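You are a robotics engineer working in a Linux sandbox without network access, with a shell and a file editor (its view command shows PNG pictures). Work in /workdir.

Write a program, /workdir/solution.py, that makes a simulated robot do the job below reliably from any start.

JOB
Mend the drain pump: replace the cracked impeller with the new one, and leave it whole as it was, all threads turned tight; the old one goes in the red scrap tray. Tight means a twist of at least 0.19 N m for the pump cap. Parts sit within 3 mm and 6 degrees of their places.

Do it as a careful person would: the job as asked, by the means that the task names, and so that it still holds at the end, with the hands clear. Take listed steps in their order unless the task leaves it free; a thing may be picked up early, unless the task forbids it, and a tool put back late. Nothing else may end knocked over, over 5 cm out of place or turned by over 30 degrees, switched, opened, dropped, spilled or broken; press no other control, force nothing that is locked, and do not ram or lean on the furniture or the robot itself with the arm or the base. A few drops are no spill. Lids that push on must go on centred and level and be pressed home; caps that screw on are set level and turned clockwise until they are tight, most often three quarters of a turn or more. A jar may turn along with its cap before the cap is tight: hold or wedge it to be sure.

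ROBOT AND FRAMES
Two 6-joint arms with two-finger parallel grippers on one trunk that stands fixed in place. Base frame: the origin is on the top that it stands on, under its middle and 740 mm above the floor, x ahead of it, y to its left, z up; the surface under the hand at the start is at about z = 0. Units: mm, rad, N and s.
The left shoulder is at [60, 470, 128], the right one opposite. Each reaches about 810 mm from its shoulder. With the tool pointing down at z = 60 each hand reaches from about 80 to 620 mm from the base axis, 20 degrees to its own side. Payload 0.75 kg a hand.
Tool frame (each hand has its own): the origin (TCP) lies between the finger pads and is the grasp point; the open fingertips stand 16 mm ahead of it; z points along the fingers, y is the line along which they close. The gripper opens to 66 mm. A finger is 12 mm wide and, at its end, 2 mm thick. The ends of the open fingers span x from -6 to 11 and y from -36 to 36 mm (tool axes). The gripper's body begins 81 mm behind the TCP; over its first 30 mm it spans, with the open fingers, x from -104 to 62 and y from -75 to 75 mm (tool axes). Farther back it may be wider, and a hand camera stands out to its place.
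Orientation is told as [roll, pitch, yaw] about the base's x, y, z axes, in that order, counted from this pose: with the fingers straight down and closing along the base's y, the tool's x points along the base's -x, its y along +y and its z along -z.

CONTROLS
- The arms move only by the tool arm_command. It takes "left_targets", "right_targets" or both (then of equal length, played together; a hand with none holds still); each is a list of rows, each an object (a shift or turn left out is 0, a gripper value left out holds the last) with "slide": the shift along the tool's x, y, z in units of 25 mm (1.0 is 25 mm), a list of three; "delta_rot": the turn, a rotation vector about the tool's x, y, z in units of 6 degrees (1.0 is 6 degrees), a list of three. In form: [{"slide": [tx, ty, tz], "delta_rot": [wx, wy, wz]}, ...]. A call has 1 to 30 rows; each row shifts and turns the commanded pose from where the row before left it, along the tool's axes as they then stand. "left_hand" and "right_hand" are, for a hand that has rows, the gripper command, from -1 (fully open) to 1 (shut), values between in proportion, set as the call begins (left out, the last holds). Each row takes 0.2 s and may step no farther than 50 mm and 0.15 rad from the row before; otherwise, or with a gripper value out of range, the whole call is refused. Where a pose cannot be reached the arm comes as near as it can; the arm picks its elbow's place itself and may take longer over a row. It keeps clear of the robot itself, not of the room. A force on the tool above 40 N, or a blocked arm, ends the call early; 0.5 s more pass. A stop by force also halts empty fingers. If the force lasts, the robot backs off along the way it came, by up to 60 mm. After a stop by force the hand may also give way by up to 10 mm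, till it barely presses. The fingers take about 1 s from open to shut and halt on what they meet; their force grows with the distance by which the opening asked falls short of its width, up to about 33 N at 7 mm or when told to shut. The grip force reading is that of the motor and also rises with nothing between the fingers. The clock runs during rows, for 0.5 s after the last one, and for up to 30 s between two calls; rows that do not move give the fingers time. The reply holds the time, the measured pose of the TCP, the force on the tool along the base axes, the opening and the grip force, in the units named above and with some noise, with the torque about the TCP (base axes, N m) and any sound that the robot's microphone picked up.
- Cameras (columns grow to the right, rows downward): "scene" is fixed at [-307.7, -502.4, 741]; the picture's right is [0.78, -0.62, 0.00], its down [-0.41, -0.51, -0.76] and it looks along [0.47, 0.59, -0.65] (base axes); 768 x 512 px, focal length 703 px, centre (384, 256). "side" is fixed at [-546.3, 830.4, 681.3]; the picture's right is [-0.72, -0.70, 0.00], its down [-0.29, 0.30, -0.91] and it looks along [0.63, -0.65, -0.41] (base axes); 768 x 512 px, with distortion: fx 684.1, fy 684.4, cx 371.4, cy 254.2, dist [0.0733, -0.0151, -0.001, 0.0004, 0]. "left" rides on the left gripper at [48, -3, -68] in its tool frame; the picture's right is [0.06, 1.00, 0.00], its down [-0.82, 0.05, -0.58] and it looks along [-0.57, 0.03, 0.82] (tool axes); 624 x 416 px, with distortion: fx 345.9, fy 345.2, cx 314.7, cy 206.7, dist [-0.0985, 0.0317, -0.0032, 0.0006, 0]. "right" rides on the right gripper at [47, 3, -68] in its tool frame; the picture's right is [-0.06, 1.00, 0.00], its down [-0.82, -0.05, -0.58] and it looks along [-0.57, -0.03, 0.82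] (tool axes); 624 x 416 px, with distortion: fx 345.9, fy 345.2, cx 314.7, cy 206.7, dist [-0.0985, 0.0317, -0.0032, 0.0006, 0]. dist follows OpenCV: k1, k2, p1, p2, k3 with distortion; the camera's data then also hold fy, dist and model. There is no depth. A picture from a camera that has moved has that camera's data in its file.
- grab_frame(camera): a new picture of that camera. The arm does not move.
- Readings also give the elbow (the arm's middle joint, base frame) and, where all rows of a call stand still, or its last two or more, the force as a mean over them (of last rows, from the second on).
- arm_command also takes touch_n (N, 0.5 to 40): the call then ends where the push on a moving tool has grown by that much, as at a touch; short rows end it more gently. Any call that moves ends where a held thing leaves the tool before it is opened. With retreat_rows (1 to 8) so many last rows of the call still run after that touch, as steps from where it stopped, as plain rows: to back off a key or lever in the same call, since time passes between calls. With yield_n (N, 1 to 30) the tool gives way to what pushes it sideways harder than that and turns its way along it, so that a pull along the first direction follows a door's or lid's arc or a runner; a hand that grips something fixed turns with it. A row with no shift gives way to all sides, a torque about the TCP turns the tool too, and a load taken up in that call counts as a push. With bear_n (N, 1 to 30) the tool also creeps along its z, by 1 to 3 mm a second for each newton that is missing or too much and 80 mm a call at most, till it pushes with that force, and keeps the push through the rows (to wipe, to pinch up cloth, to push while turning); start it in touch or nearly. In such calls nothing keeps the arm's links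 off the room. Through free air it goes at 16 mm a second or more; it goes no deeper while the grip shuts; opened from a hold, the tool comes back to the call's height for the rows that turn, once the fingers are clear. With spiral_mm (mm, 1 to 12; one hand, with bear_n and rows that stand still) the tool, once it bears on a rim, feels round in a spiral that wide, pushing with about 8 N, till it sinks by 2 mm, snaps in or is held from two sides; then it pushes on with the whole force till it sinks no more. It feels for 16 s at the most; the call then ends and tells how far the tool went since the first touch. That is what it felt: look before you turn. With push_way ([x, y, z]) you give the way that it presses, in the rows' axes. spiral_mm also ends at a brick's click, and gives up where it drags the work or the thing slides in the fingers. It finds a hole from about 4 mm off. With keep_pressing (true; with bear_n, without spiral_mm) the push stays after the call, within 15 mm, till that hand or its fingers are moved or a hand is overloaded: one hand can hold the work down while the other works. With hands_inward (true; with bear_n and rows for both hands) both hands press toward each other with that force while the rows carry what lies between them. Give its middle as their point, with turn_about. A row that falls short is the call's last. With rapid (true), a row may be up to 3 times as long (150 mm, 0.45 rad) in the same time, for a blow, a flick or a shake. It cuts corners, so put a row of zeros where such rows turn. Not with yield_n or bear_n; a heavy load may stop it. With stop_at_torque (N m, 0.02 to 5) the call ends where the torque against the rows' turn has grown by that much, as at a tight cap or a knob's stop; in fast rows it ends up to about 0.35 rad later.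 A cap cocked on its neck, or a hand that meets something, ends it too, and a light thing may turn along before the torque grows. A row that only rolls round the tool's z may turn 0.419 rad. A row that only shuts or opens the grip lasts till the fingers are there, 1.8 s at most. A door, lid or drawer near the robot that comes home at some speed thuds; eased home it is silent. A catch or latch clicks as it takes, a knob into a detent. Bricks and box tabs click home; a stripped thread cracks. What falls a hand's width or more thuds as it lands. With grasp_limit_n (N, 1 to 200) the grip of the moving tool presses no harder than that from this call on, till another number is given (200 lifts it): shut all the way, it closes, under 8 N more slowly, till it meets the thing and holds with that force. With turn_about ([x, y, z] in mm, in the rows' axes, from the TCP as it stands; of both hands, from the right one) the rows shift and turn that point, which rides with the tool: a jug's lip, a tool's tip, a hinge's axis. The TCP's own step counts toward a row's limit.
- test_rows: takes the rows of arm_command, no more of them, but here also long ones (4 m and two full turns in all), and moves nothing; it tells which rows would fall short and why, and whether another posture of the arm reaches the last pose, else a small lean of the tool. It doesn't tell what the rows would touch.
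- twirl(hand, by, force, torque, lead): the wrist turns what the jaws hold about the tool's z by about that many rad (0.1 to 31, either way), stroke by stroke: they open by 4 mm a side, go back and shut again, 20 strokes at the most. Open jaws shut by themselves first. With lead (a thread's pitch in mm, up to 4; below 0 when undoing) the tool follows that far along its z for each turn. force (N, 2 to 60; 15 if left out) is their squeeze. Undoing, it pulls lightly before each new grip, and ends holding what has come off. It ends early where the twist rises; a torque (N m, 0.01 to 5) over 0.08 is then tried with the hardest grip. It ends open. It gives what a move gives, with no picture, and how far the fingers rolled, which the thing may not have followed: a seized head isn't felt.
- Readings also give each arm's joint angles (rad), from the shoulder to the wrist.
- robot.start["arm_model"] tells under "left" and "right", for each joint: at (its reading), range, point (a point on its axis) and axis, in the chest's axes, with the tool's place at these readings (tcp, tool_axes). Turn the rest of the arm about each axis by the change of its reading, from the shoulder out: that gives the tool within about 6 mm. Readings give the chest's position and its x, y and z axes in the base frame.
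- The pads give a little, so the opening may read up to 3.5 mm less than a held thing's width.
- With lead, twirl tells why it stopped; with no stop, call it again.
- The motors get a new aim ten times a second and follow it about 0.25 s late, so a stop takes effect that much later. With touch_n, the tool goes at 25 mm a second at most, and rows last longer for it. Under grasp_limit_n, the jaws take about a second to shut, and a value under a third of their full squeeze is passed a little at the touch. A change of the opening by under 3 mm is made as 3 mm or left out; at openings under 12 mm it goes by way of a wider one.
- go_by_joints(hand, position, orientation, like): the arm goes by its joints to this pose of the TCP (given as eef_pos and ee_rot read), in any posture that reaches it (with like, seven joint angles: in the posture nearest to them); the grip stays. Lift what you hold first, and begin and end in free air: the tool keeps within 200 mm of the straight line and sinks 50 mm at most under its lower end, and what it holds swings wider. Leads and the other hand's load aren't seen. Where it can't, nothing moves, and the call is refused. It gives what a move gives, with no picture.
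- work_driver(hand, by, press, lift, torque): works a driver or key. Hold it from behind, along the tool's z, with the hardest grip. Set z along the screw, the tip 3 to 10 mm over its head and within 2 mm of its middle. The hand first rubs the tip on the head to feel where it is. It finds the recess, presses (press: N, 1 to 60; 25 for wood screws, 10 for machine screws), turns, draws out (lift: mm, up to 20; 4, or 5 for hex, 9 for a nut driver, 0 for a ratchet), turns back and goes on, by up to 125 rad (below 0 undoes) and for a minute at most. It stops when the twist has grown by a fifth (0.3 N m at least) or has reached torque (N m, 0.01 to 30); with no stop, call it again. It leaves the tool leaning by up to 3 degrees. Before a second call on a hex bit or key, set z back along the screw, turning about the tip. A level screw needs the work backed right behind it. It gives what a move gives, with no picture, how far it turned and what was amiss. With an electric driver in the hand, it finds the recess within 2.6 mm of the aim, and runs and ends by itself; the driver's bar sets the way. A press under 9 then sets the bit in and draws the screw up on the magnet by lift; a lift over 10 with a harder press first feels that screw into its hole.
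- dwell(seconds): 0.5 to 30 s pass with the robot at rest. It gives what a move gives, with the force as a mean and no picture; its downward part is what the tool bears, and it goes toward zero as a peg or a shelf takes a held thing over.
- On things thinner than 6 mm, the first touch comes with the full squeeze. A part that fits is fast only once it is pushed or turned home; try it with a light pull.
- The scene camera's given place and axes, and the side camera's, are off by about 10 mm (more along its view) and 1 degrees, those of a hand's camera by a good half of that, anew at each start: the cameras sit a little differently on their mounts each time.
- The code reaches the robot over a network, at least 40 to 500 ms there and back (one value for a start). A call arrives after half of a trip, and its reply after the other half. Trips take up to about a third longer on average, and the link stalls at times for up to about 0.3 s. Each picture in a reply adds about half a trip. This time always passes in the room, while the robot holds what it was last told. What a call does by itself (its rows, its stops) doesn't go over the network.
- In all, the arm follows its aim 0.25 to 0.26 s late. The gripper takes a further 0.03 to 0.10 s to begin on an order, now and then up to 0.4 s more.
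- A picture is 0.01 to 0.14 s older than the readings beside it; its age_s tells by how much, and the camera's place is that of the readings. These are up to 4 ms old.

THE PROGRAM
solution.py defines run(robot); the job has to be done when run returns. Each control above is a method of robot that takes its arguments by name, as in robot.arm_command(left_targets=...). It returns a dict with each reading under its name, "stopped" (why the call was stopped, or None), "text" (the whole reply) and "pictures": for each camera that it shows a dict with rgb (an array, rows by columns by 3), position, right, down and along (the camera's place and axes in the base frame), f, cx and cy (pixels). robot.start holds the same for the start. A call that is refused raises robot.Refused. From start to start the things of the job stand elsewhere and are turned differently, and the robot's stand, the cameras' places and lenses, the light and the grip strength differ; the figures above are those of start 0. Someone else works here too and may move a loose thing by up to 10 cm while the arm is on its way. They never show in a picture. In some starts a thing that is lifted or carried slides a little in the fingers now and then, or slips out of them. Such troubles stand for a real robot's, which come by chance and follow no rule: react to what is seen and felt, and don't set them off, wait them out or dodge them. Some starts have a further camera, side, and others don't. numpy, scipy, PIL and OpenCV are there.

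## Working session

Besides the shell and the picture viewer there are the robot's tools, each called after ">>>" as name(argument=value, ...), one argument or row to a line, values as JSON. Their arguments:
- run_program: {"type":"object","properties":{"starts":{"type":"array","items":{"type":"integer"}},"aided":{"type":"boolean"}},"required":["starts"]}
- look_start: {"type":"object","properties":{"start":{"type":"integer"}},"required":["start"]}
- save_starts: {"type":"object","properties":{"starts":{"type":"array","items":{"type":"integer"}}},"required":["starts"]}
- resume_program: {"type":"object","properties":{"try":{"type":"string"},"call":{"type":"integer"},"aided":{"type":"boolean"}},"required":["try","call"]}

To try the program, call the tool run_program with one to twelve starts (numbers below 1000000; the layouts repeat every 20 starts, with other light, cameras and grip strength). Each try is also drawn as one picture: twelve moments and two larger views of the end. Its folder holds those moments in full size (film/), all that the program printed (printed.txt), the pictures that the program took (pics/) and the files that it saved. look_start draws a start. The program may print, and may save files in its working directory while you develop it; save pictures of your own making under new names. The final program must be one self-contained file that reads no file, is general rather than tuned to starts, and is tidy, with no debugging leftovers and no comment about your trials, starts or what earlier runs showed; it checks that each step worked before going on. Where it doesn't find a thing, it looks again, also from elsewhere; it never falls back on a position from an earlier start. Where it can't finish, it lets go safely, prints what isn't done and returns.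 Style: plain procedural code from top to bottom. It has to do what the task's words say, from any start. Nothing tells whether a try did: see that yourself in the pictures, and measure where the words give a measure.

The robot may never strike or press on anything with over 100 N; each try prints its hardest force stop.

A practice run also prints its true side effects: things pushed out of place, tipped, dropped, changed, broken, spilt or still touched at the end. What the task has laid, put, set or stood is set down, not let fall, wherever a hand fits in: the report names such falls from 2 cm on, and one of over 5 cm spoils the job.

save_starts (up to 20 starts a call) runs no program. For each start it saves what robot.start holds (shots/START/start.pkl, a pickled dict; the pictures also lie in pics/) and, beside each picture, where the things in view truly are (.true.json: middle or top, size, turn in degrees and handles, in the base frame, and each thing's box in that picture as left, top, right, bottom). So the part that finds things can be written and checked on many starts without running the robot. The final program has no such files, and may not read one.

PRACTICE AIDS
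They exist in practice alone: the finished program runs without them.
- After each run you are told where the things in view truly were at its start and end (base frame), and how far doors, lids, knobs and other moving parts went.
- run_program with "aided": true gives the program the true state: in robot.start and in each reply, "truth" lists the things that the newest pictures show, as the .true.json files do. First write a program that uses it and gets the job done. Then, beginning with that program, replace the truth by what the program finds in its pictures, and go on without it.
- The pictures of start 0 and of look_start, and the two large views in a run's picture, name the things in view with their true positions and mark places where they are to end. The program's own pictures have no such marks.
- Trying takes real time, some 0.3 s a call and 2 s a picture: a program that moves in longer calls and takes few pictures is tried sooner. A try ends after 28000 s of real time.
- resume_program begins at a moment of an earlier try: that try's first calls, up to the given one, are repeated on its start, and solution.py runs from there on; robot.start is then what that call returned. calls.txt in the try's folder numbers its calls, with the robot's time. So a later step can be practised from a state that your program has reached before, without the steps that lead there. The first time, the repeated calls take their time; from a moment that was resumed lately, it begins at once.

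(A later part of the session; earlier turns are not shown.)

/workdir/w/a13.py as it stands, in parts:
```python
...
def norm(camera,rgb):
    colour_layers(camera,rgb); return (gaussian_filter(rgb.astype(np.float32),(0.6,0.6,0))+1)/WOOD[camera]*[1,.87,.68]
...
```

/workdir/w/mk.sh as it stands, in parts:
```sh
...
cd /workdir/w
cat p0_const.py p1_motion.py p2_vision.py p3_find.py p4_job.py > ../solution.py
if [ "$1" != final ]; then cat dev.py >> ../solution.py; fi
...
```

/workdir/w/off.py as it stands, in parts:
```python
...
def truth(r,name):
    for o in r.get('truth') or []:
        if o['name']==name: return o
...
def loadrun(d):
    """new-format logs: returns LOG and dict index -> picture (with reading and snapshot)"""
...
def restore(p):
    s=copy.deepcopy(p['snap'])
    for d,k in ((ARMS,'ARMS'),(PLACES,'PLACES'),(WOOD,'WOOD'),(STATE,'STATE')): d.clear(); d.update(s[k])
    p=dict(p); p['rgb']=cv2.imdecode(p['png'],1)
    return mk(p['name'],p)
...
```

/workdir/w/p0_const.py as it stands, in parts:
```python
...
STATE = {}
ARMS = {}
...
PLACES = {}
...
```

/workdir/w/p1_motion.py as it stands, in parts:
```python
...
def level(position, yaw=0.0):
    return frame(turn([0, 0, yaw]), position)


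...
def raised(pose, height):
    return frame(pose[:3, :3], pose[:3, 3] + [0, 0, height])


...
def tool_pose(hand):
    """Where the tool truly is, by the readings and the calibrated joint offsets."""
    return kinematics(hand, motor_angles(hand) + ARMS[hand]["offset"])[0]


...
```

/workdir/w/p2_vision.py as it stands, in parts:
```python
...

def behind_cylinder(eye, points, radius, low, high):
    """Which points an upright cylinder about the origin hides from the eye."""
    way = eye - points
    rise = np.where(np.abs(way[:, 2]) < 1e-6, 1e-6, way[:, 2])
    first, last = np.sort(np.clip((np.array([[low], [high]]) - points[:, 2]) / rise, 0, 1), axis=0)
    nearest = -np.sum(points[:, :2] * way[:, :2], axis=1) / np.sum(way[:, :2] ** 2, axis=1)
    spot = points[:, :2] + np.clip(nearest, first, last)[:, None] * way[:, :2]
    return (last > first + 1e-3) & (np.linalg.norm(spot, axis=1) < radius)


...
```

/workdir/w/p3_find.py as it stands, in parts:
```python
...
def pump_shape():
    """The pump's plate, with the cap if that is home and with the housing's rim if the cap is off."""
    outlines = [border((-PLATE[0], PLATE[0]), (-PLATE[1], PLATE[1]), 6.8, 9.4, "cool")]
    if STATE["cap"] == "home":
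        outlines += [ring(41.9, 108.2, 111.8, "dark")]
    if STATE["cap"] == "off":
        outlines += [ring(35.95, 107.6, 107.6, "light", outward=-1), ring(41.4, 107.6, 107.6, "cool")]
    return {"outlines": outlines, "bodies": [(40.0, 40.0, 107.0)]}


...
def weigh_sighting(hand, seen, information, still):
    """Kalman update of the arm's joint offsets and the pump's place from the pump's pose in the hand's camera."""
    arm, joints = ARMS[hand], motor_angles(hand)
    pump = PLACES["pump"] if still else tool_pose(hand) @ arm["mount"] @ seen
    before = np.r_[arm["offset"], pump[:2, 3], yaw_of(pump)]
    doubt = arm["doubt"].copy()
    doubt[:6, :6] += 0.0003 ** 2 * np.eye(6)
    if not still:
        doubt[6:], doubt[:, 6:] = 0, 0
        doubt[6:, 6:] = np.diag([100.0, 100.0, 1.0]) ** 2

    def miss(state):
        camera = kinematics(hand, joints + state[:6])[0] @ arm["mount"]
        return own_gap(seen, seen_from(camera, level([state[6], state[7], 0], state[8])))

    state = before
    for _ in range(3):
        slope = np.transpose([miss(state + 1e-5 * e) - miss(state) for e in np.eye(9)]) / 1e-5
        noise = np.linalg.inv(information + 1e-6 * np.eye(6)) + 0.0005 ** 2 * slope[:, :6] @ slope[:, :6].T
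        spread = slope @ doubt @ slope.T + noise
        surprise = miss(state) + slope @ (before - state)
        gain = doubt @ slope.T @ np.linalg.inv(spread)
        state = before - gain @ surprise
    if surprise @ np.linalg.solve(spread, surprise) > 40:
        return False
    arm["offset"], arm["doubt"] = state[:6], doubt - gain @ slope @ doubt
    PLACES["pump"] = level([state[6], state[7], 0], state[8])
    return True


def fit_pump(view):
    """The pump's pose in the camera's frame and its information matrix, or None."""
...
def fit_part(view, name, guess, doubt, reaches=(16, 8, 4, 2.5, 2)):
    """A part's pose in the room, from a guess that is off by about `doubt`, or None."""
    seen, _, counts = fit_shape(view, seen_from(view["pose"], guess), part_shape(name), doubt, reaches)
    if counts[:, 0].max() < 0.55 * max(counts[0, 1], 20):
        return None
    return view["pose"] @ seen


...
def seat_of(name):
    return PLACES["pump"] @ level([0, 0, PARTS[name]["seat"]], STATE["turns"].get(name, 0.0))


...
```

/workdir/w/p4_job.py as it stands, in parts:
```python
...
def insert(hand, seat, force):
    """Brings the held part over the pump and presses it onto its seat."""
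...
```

View /workdir/w/m1.png

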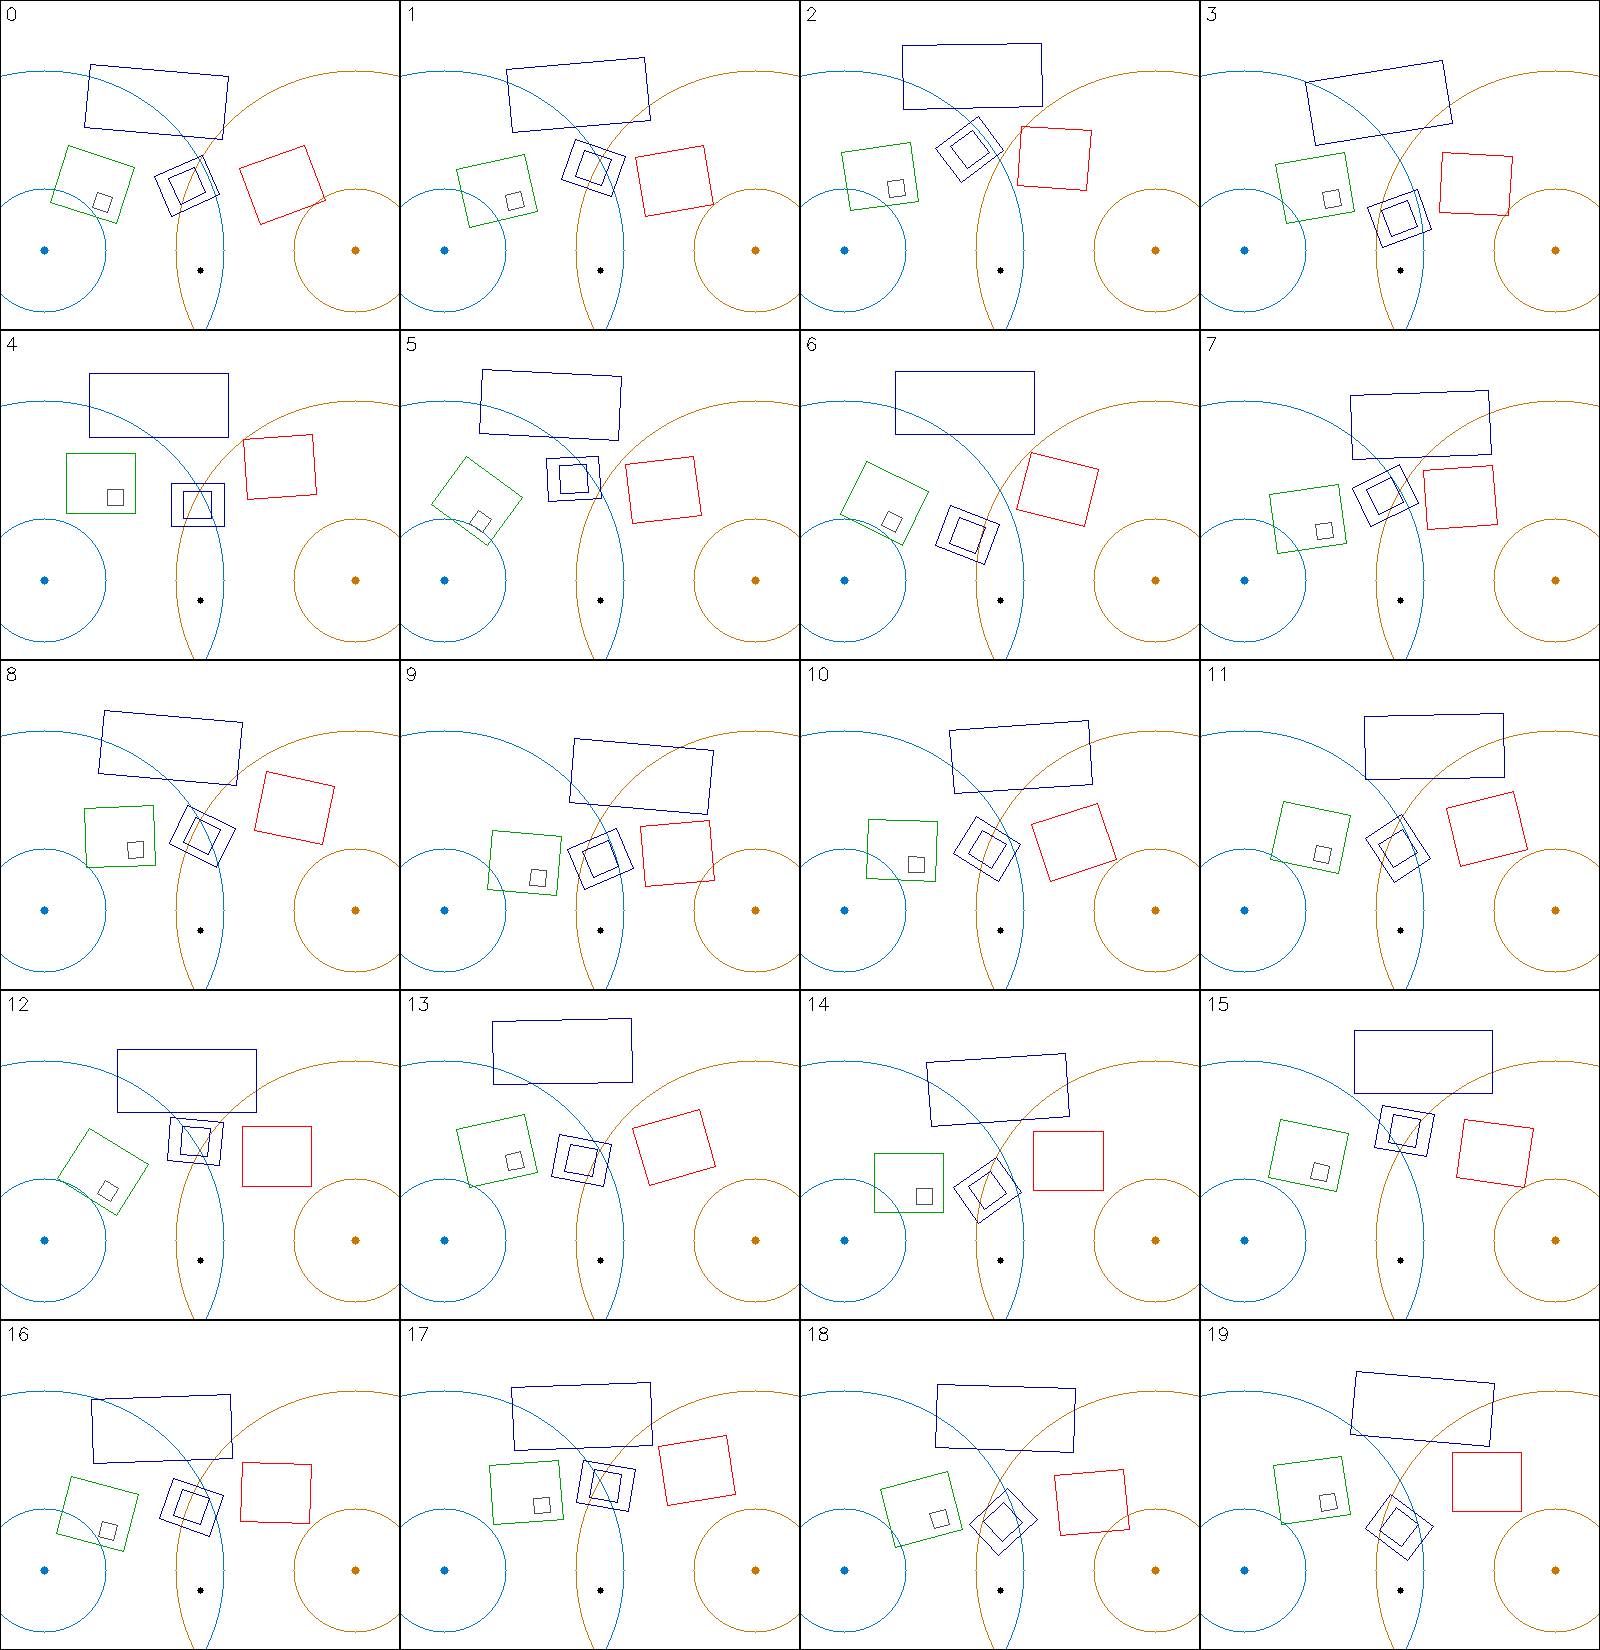

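```bash
cd /workdir; grep -n "" runs/019_start15/printed.txt | sed -n 5,45p | cut -c1-230; echo; tail -15 runs/019_start15/printed.txt | cut -c1-230
```

```text
5:  [20 t=30] calibrate_arm['left'] (395.3 -9.5 0.0 | 80.0 tilt 0.0) true(391 -13 0 | -100 tilt 0) off=[ 0.03 -0.07  0.17 -1.55 -0.21  2.15]
6:  [24 t=36] find_tray['green tray', 'left'] (316.0 280.0 0.0 | 80.0 tilt 0.0)true(316 277 0 | -102 tilt 0)
7:  [30 t=42] find_outside['left', 'new impeller'] (267.4 244.6 4.1 | -11.2 tilt 0.0)true(266 242 4 | -102 tilt 0)
8:[31 t=45] > take_cap_off[]
9:  [31 t=45] > drag_pump['left']
10:    [34 t=49] find_pump['left'] (395.3 -9.1 0.0 | 79.9 tilt 0.0) true(391 -13 0 | -100 tilt 0) off=[ 0.03 -0.1   0.2  -1.55 -0.21  2.14]
11:    [47 t=72] find_pump['left'] (376.2 29.0 0.0 | 89.3 tilt 0.0) true(372 26 0 | -91 tilt 0) off=[ 0.03 -0.07  0.11 -1.55 -0.17  2.14]
12:    [59 t=92] find_pump['left'] (376.3 29.0 0.0 | 89.2 tilt 0.0) true(372 26 0 | -91 tilt 0) off=[ 0.03 -0.07  0.12 -1.54 -0.18  2.14]
13:    [72 t=113] find_pump['left'] (375.9 29.0 0.0 | 89.0 tilt 0.0) true(372 26 0 | -91 tilt 0) off=[ 0.03 -0.07  0.11 -1.54 -0.17  2.14]
14:  [81 t=129] drag_pump['left'] RAISED Trouble('the pump does not slide')
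15:[81 t=129] take_cap_off[] RAISED Trouble('the pump does not slide')
16:take cap off: the pump does not slide
17:[82 t=130] > take_cap_off[]
18:  [84 t=132] find_room['left', 'cap'] [154.85 163.98   0.  ]
19:  [87 t=137] find_pump['left'] (376.0 29.0 0.0 | 89.0 tilt 0.0) true(372 26 0 | -91 tilt 0) off=[ 0.03 -0.07  0.11 -1.54 -0.17  2.14]
20:  [87 t=137] find_in_pump['left', 'cap'] (376.1 28.9 97.9 | -91.0 tilt 0.0)true(372 26 98 | -91 tilt 0)
21:  [87 t=137] find_cap['left'] unscrewed 0.0
22:      [91] !! ["stopped in row 3 (left hand): the force on the tool changed by as much as was asked; the commanded pose now lies on the row's line, as far along as 
23:      [92] !! ["stopped in row 2 (left hand): the force on the tool changed by as much as was asked; the commanded pose now lies on the row's line, as far along as 
24:  [99 t=154] take_hold['left', 'cap', -1.24] tool(375.5 29.3 133.8 | -90.5 tilt 0.1) F=[4.5, -5.9, 0.8] T=[0.0, 0.11, -0.06] op=12.9 tcp in part [-0.33  0.05 35.83] tilt [ 0.12 -0.09]
25:  [100 t=157] twist['left', 2.48] False tool(375.3 29.5 135.0 | 50.5 tilt 1.3) F=[3.2, -4.7, 9.0] T=[0.47, 0.02, -0.07] op=12.9
26:  [106 t=167] find_pump['left'] (375.6 29.3 0.0 | 89.0 tilt 0.0) true(372 26 0 | -91 tilt 0) off=[ 0.03 -0.06  0.12 -1.54 -0.17  2.14]
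27:  [106 t=167] find_in_pump['left', 'cap'] (375.7 29.2 99.0 | 50.5 tilt 0.0)true(372 26 99 | 50 tilt 0)
28:  [106 t=167] find_cap['left'] unscrewed 141.4
29:      [109] !! ["stopped in row 3 (left hand): the force on the tool changed by as much as was asked; the commanded pose now lies on the row's line, as far along as 
30:  [113 t=180] take_hold['left', 'cap', -1.24] tool(375.3 28.9 136.1 | -129.7 tilt 0.2) F=[-7.5, 12.2, 0.2] T=[-0.22, -0.04, 0.0] op=12.9 tcp in part [-0.49 -0.11 37.16] tilt [ 0.1  -0.17]
31:  [114 t=183] twist['left', 2.48] False tool(375.8 29.5 137.3 | 11.5 tilt 0.2) F=[-5.7, 8.7, 3.5] T=[-0.02, -0.34, -0.06] op=12.9
32:  [119 t=191] find_pump['left'] (375.7 29.3 0.0 | 89.0 tilt 0.0) true(372 26 0 | -91 tilt 0) off=[ 0.03 -0.06  0.12 -1.54 -0.17  2.14]
33:  [119 t=191] find_in_pump['left', 'cap'] (375.8 29.2 100.0 | -168.5 tilt 0.0)true(372 26 100 | -169 tilt 0)
34:  [119 t=191] find_cap['left'] unscrewed 282.6
35:      [122] !! ["stopped in row 3 (left hand): the force on the tool changed by as much as was asked; the commanded pose now lies on the row's line, as far along as 
36:      [123] !! ["stopped in row 2 (left hand): the force on the tool changed by as much as was asked; the commanded pose now lies on the row's line, as far along as 
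37:  [128 t=207] take_hold['left', 'cap', -1.24] tool(375.6 29.3 139.9 | -168.8 tilt 0.2) F=[-1.2, 1.3, -2.9] T=[-0.03, 0.03, -0.02] op=12.9 tcp in part [ 0.23 -0.16 39.95] tilt [0.04 0.22]
38:  [129 t=210] twist['left', 2.48] False tool(375.5 29.5 140.5 | -27.5 tilt 1.5) F=[4.3, -5.4, 13.2] T=[0.54, 0.27, -0.06] op=12.9
39:  [135 t=219] find_pump['left'] (375.6 29.1 0.0 | 89.1 tilt 0.0) true(372 26 0 | -91 tilt 0) off=[ 0.03 -0.06  0.12 -1.54 -0.17  2.14]
40:  [135 t=219] find_in_pump['left', 'cap'] (375.8 29.0 101.2 | -28.0 tilt 0.0)true(372 26 102 | -28 tilt 0)
41:  [135 t=219] find_cap['left'] unscrewed 422.9
42:      [139] !! ["stopped in row 3 (left hand): the force on the tool changed by as much as was asked; the commanded pose now lies on the row's line, as far along as 
43:  [143 t=234] take_hold['left', 'cap', -1.24] tool(376.1 29.0 138.1 | 151.6 tilt 0.1) F=[-8.6, 12.5, 0.3] T=[-0.22, -0.14, -0.03] op=12.9 tcp in part [ 0.39  0.01 36.88] tilt [-0.08  0.02]
44:  [144 t=238] twist['left', 2.48] False tool(375.3 30.1 139.3 | -66.9 tilt 0.4) F=[-4.0, 6.9, 9.7] T=[0.13, -0.21, -0.06] op=12.9
45:  [149 t=244] find_pump['left'] (375.7 29.0 0.0 | 89.1 tilt 0.0) true(372 26 0 | -91 tilt 0) off=[ 0.03 -0.06  0.12 -1.53 -0.17  2.14]

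  [528 t=849] find_in_pump['left', 'cap'] (375.1 29.5 98.2 | -20.6 tilt 0.0)true(372 26 99 | -21 tilt 0)
  [528 t=849] find_cap['left'] unscrewed 70.4
      [531] !! ["stopped in row 4 (left hand): the force on the tool changed by as much as was asked; the commanded pose now lies on the row's line, as far along as 
      [532] !! ["stopped in row 2 (left hand): the force on the tool changed by as much as was asked; the commanded pose now lies on the row's line, as far along as 
  [535 t=860] take_hold['left', 'cap', 1.24] tool(375.0 29.4 131.6 | -21.0 tilt 0.5) F=[10.2, -12.6, 4.2] T=[0.22, 0.22, -0.03] op=12.9 tcp in part [-0.05 -0.19 33.45] tilt [0.33 0.33]
      [536] !! ['stopped in row 15 (left hand): the torque grew by the amount asked; the commanded pose is now the measured one']
  [536 t=865] twist['left', -2.48, 0.09]{'stop_at_torque': 0.3} True tool(374.9 30.0 130.9 | -91.1 tilt 1.1) F=[-1.2, 2.5, 0.7] T=[-0.01, 0.11, -0.17] op=12.9
  [541 t=871] find_pump['left'] (374.9 29.7 0.0 | 89.0 tilt 0.0) true(372 26 0 | -91 tilt 0) off=[ 0.02 -0.05  0.09 -1.49 -0.    2.14]
  [541 t=871] find_in_pump['left', 'cap'] (375.2 29.5 97.7 | -90.5 tilt 0.0)true(372 26 98 | -91 tilt 0)
  [541 t=871] find_cap['left'] unscrewed 0.5
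[541 t=871] > tidy_up[]
  [541 t=871] > drag_pump['left']
    [544 t=874] find_pump['left'] (375.3 29.4 0.0 | 89.0 tilt 0.0) true(372 26 0 | -91 tilt 0) off=[ 0.02 -0.06  0.08 -1.51 -0.04  2.14]
    [558 t=899] find_pump['left'] (399.3 -4.6 0.0 | 81.4 tilt 0.0) true(396 -8 0 | -99 tilt 0) off=[ 0.02 -0.04  0.05 -1.52 -0.05  2.14]
The pump is mended.
```

```bash
cd /workdir; cat w/show.py; python3 w/show.py 019_start15 31 62 | cut -c1-220
```

```text
exec(open('w/off.py').read())
d=sys.argv[1]; a,b=int(sys.argv[2]),int(sys.argv[3]); base=int(sys.argv[4]) if len(sys.argv)>4 else 0
L=pickle.load(open('runs/'+d+'/log.pkl','rb'))
for i in range(a,b+1):
    n,kw,r,s=L[i-base]
    if n=='grab_frame': print(i,'pic',kw); continue
    h='left' if 'left_targets' in kw else 'right'
    rows=kw.get(h+'_targets',[]); tot=np.sum([x.get('slide',[0,0,0]) for x in rows],0)*25
    print(i,h[0],'t%.1f'%r['t'],len(rows),tot,{k:(round(v,2) if isinstance(v,float) else v) for k,v in kw.items() if 'targets' not in k},r[h+'_eef_pos'],'F',r[h+'_wrist_force'],'T',r[h+'_ft_torque'],'op',r[h+'_opening'],r[h+'_grip_force'],(r['stopped'] or '')[:70])
31 l t45.0 8 [ -1.11  -2.32 -73.25] {} [245.9, 260.1, 163.9] F [1.6, 0.0, -4.7] T [-0.22, -0.15, 0.02] op 66.1 0.1 
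32 l t46.0 1 [0 0 0] {'left_hand': -1.0} [246.0, 260.0, 164.2] F [0.9, -0.9, -5.4] T [-0.18, -0.16, 0.01] op 66.1 0.0 
33 l t48.7 10 [-241.41  -49.03  -18.32] {} [355.2, 36.3, 187.5] F [-7.8, 12.9, -4.8] T [-0.24, -0.05, -0.02] op 66.1 0.1 
34 pic {'camera': 'left'}
35 l t50.5 1 [0 0 0] {'left_hand': -0.52} [355.3, 36.2, 187.7] F [-8.2, 12.6, -5.2] T [-0.2, -0.08, 0.0] op 50.1 0.1 
36 l t53.0 9 [ 2.92 51.04 21.28] {} [403.2, 50.2, 164.0] F [-2.4, 3.1, 0.7] T [0.25, 0.1, 0.02] op 50.1 0.1 
37 l t54.4 3 [ 0.66 -2.38 25.8 ] {} [403.2, 52.0, 126.2] F [12.0, -13.6, 2.9] T [0.16, 0.2, 0.03] op 50.1 0.1 
38 l t57.4 9 [-0.33 -0.36 50.  ] {'touch_n': 15} [402.3, 49.1, 91.6] F [-1.8, 0.8, 2.3] T [0.15, 0.1, -0.01] op 50.1 0.0 
39 l t58.5 2 [3.83 1.89 3.38] {} [403.8, 51.6, 85.1] F [-0.8, -0.2, 1.9] T [0.08, 0.12, 0.02] op 50.1 0.0 
40 l t59.9 1 [0 0 0] {'left_hand': 1.0} [402.7, 51.7, 84.7] F [-1.8, 0.5, 3.5] T [-0.01, 0.01, 0.08] op 23.8 32.8 
41 l t63.6 15 [ 34.86 -38.65 -11.63] {} [375.7, 90.6, 83.6] F [15.0, -21.0, -4.1] T [0.29, 0.25, 0.46] op 24.6 33.2 
42 l t65.0 3 [ 1.89 -5.31 -0.92] {} [373.5, 94.0, 83.7] F [15.0, -18.7, -5.7] T [-0.08, 0.0, 0.61] op 24.9 33.2 
43 l t66.3 1 [0 0 0] {'left_hand': -0.52} [369.7, 97.9, 86.8] F [7.0, -8.0, -0.5] T [0.04, 0.01, 0.01] op 49.8 0.1 
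44 l t68.8 9 [ -0.75  -0.03 -80.21] {} [369.0, 98.5, 163.2] F [0.1, -0.3, -4.1] T [-0.17, -0.23, 0.01] op 49.8 0.1 
45 l t70.0 1 [0 0 0] {'left_hand': -1.0} [369.2, 98.5, 164.0] F [2.4, -3.9, -2.6] T [-0.11, -0.01, 0.02] op 65.8 0.0 
46 l t72.5 9 [-14.56 -45.13 -24.85] {} [326.9, 80.2, 189.9] F [1.2, -2.4, -3.3] T [-0.18, -0.06, -0.01] op 65.8 0.1 
47 pic {'camera': 'left'}
48 l t74.3 1 [0 0 0] {'left_hand': -0.52} [326.5, 79.8, 191.4] F [4.8, -5.3, -1.1] T [0.1, 0.01, 0.02] op 49.8 0.1 
49 l t76.5 7 [-6.34 48.78 35.8 ] {} [372.6, 89.5, 165.7] F [-6.6, 8.0, -3.6] T [-0.02, 0.01, 0.04] op 49.8 0.1 
50 l t77.8 3 [ 1.16 -0.74 39.46] {} [372.8, 89.2, 130.2] F [1.1, -1.7, 2.7] T [0.18, 0.15, 0.01] op 49.8 0.2 
51 l t80.6 10 [ 1.45  1.03 42.12] {'touch_n': 15} [373.7, 90.0, 88.1] F [0.3, -1.6, 3.4] T [0.21, 0.16, -0.05] op 49.8 0.0 
52 l t81.7 2 [ 1.47 -0.29  0.03] {} [372.3, 90.7, 86.0] F [1.5, -2.0, 3.3] T [0.17, 0.05, -0.01] op 49.8 0.1 
53 l t83.1 1 [0 0 0] {'left_hand': 1.0} [372.6, 91.4, 84.8] F [2.7, -2.5, 4.1] T [0.18, 0.03, 0.01] op 23.8 32.7 
54 l t84.4 3 [  2.94   0.32 -10.79] {} [373.1, 92.5, 84.6] F [9.8, -13.9, -3.4] T [0.23, 0.2, 0.68] op 24.6 33.0 
55 l t85.7 1 [0 0 0] {'left_hand': -0.52} [373.6, 94.1, 85.0] F [7.6, -8.4, -0.8] T [-0.05, 0.0, 0.0] op 49.6 0.1 
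56 l t88.5 10 [ -2.47  -1.56 -81.8 ] {} [372.1, 95.2, 162.2] F [1.3, -0.7, -4.3] T [-0.21, -0.14, 0.0] op 49.6 0.1 
57 l t89.6 1 [0 0 0] {'left_hand': -1.0} [372.2, 95.2, 162.7] F [1.8, -1.8, -3.9] T [-0.19, -0.2, 0.01] op 65.5 0.0 
58 l t92.1 9 [ -8.91 -48.72 -23.94] {} [325.4, 79.7, 190.4] F [1.9, -4.1, -1.8] T [-0.2, -0.07, 0.0] op 65.5 0.1 
59 pic {'camera': 'left'}
60 l t94.0 1 [0 0 0] {'left_hand': -0.52} [325.1, 80.1, 192.3] F [3.1, -4.5, -0.2] T [-0.2, -0.05, -0.03] op 49.6 0.0 
61 l t96.1 7 [-8.37 50.24 34.83] {} [373.3, 89.2, 165.6] F [-2.8, 4.0, 0.6] T [0.18, 0.18, 0.01] op 49.6 0.0 
62 l t97.5 3 [ 1.49 -1.17 39.35] {} [375.2, 89.0, 129.6] F [1.1, -0.9, 3.6] T [0.17, 0.19, 0.01] op 49.6 0.0 
```

```bash
cd /workdir/w; mkdir -p old/v2; cp p?_*.py dev.py old/v2/; python3 - <<'E'
import re
def sub(f,a,b):
    s=open(f).read(); assert s.count(a)==1,(f,a,s.count(a)); open(f,'w').write(s.replace(a,b))
sub('p2_vision.py','''def behind_cylinder(eye, points, radius, low, high):
    """Which points an upright cylinder about the origin hides from the eye."""
    way = eye - points
''','''def behind_cylinder(eye, points, x, radius, low, high):
    """Which points an upright cylinder that stands on the x axis hides from the eye."""
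    way, points = eye - points, points - [x, 0, 0]
''')
sub('p3_find.py','''    return {"outlines": outlines, "bodies": [(40.0, 40.0, 107.0)]}''',
'''    pipes = [(x, 17.0, 60.0, 100.0) for x in (-70, -55, 55, 70)]
    return {"outlines": outlines, "bodies": [(0.0, 40.0, 40.0, 107.0)] + pipes}''')
sub('p3_find.py','''    """Kalman update of the arm's joint offsets and the pump's place from the pump's pose in the hand's camera."""
''','''    """Kalman update of the arm's joint offsets and the pump's place from the pump's pose in the hand's camera.

    While the cap is loose only the plate is fitted, which tells too little to mend the offsets by.
    """
''')
sub('p3_find.py','''    arm["offset"], arm["doubt"] = state[:6], doubt - gain @ slope @ doubt
    PLACES["pump"] = level([state[6], state[7], 0], state[8])
''','''    if STATE["cap"] != "loose":
        arm["offset"], arm["doubt"] = state[:6], doubt - gain @ slope @ doubt
    PLACES["pump"] = level([state[6], state[7], 0], state[8])
''')
E
cd ..; cat > w/d3.py <<'E'
import sys; sys.path.insert(0,'w')
exec(open('w/off.py').read())
import re
for run in sys.argv[1:]:
    L,P=loadrun('runs/'+run); txt=open('runs/'+run+'/printed.txt').read()
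    calls=[int(m) for m in re.findall(r"\[(\d+) t=\d+\] find_cap",txt)]
    out=[]; frozen=None
    for i in calls:
        if i not in P: continue
        p=P[i]; s=p['snap']
        if s['STATE']['cap']=='loose':
            if frozen is None or i-last>60: frozen=copy.deepcopy(s['ARMS'])
            s['ARMS']['left']['offset']=frozen['left']['offset']; s['ARMS']['left']['doubt']=frozen['left']['doubt']
        last=i
        v=restore(p); sg=fit_pump(v)
        if sg is None: out.append('NONE'); continue
        ok=weigh_sighting('left',*sg,still=False); v['pose']=tool_pose('left')@ARMS['left']['mount']
        seat=seat_of('cap'); c=fit_part(v,'cap',raised(seat,3),[1.0,1.0,5,0.005,0.005,0.001],(12,6,3,2))
        t=truth(p,'pump cap')
        if c is None or t is None: out.append('-'); continue
        out.append('%s%.1f/%.1f'%('' if ok else 'REJ',c[2,3]-t['foot_top_z'][0],np.linalg.norm(c[:2,3]-seat[:2,3])))
    print(run,' '.join(out[:22]))
E
python3 w/d3.py 019_start8 019_start15 019_start4 019_start5 019_start7 018_start2 018_start3
```

```text
019_start8 -0.0/0.0 0.3/0.3 0.2/0.2 -0.4/0.2 -0.5/0.2 -0.3/0.2 -0.1/0.2 -0.6/0.3 -0.8/0.4 -1.0/0.3 -0.9/0.2 -0.8/0.4 -0.4/0.4 -0.8/0.6 -0.6/0.4 -0.7/0.3 -0.8/0.4 -0.8/0.2 -0.6/0.3 -0.6/0.5 -0.5/0.4 -0.7/0.3
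019_start15 -0.0/0.1 0.0/0.2 -0.0/0.2 -0.7/0.1 -0.2/0.2 -0.1/0.2 -0.1/0.2 -0.5/0.1 -0.4/0.1 -0.1/0.1 0.3/0.1 -0.0/0.4 -0.2/0.4 -0.3/0.4 -0.3/0.4 -0.2/0.4 0.0/0.4 -0.3/0.4 -0.5/0.3 -0.7/0.4 -0.7/0.4 -0.2/0.4
019_start4 -0.3/0.1 -0.2/0.1 0.0/0.1 -0.9/0.1 -0.6/0.2 -0.3/0.3 -0.3/0.2 0.4/0.1 0.4/0.1 0.1/0.3 0.1/0.3 -0.4/0.4 -0.3/0.3 -0.1/0.3
019_start5 -0.4/0.1 -0.2/0.2 0.0/0.2 -0.5/0.0 -0.6/0.1 -0.4/0.2 -0.4/0.0 -0.6/0.0 0.4/0.0 -0.2/0.4 -0.4/0.5 -0.3/0.4 -0.6/0.4 -0.1/0.3
019_start7 0.0/0.0 -0.1/0.2 0.2/0.2 -0.5/0.2 -0.6/0.1 0.0/0.3 -0.0/0.1 0.3/0.1 0.1/0.2 -0.3/0.2 -0.4/0.4 -0.4/0.5 -0.7/0.5 -0.2/0.5
018_start2 -0.4/0.1 0.5/0.1 0.3/0.2 -0.4/0.1 -0.3/0.1 0.0/0.3 0.2/0.1 0.8/0.0 0.2/0.2 -0.2/0.3 -0.2/0.5 -0.5/0.5 -0.5/0.3 -0.0/0.4
018_start3 -0.2/0.1 -0.1/0.1 0.2/0.1 -0.4/0.1 -0.2/0.1 -0.0/0.2 0.1/0.2 0.4/0.1 0.4/0.2 0.1/0.2 -0.3/0.3 -0.2/0.3 -0.7/0.3 -0.0/0.4
```

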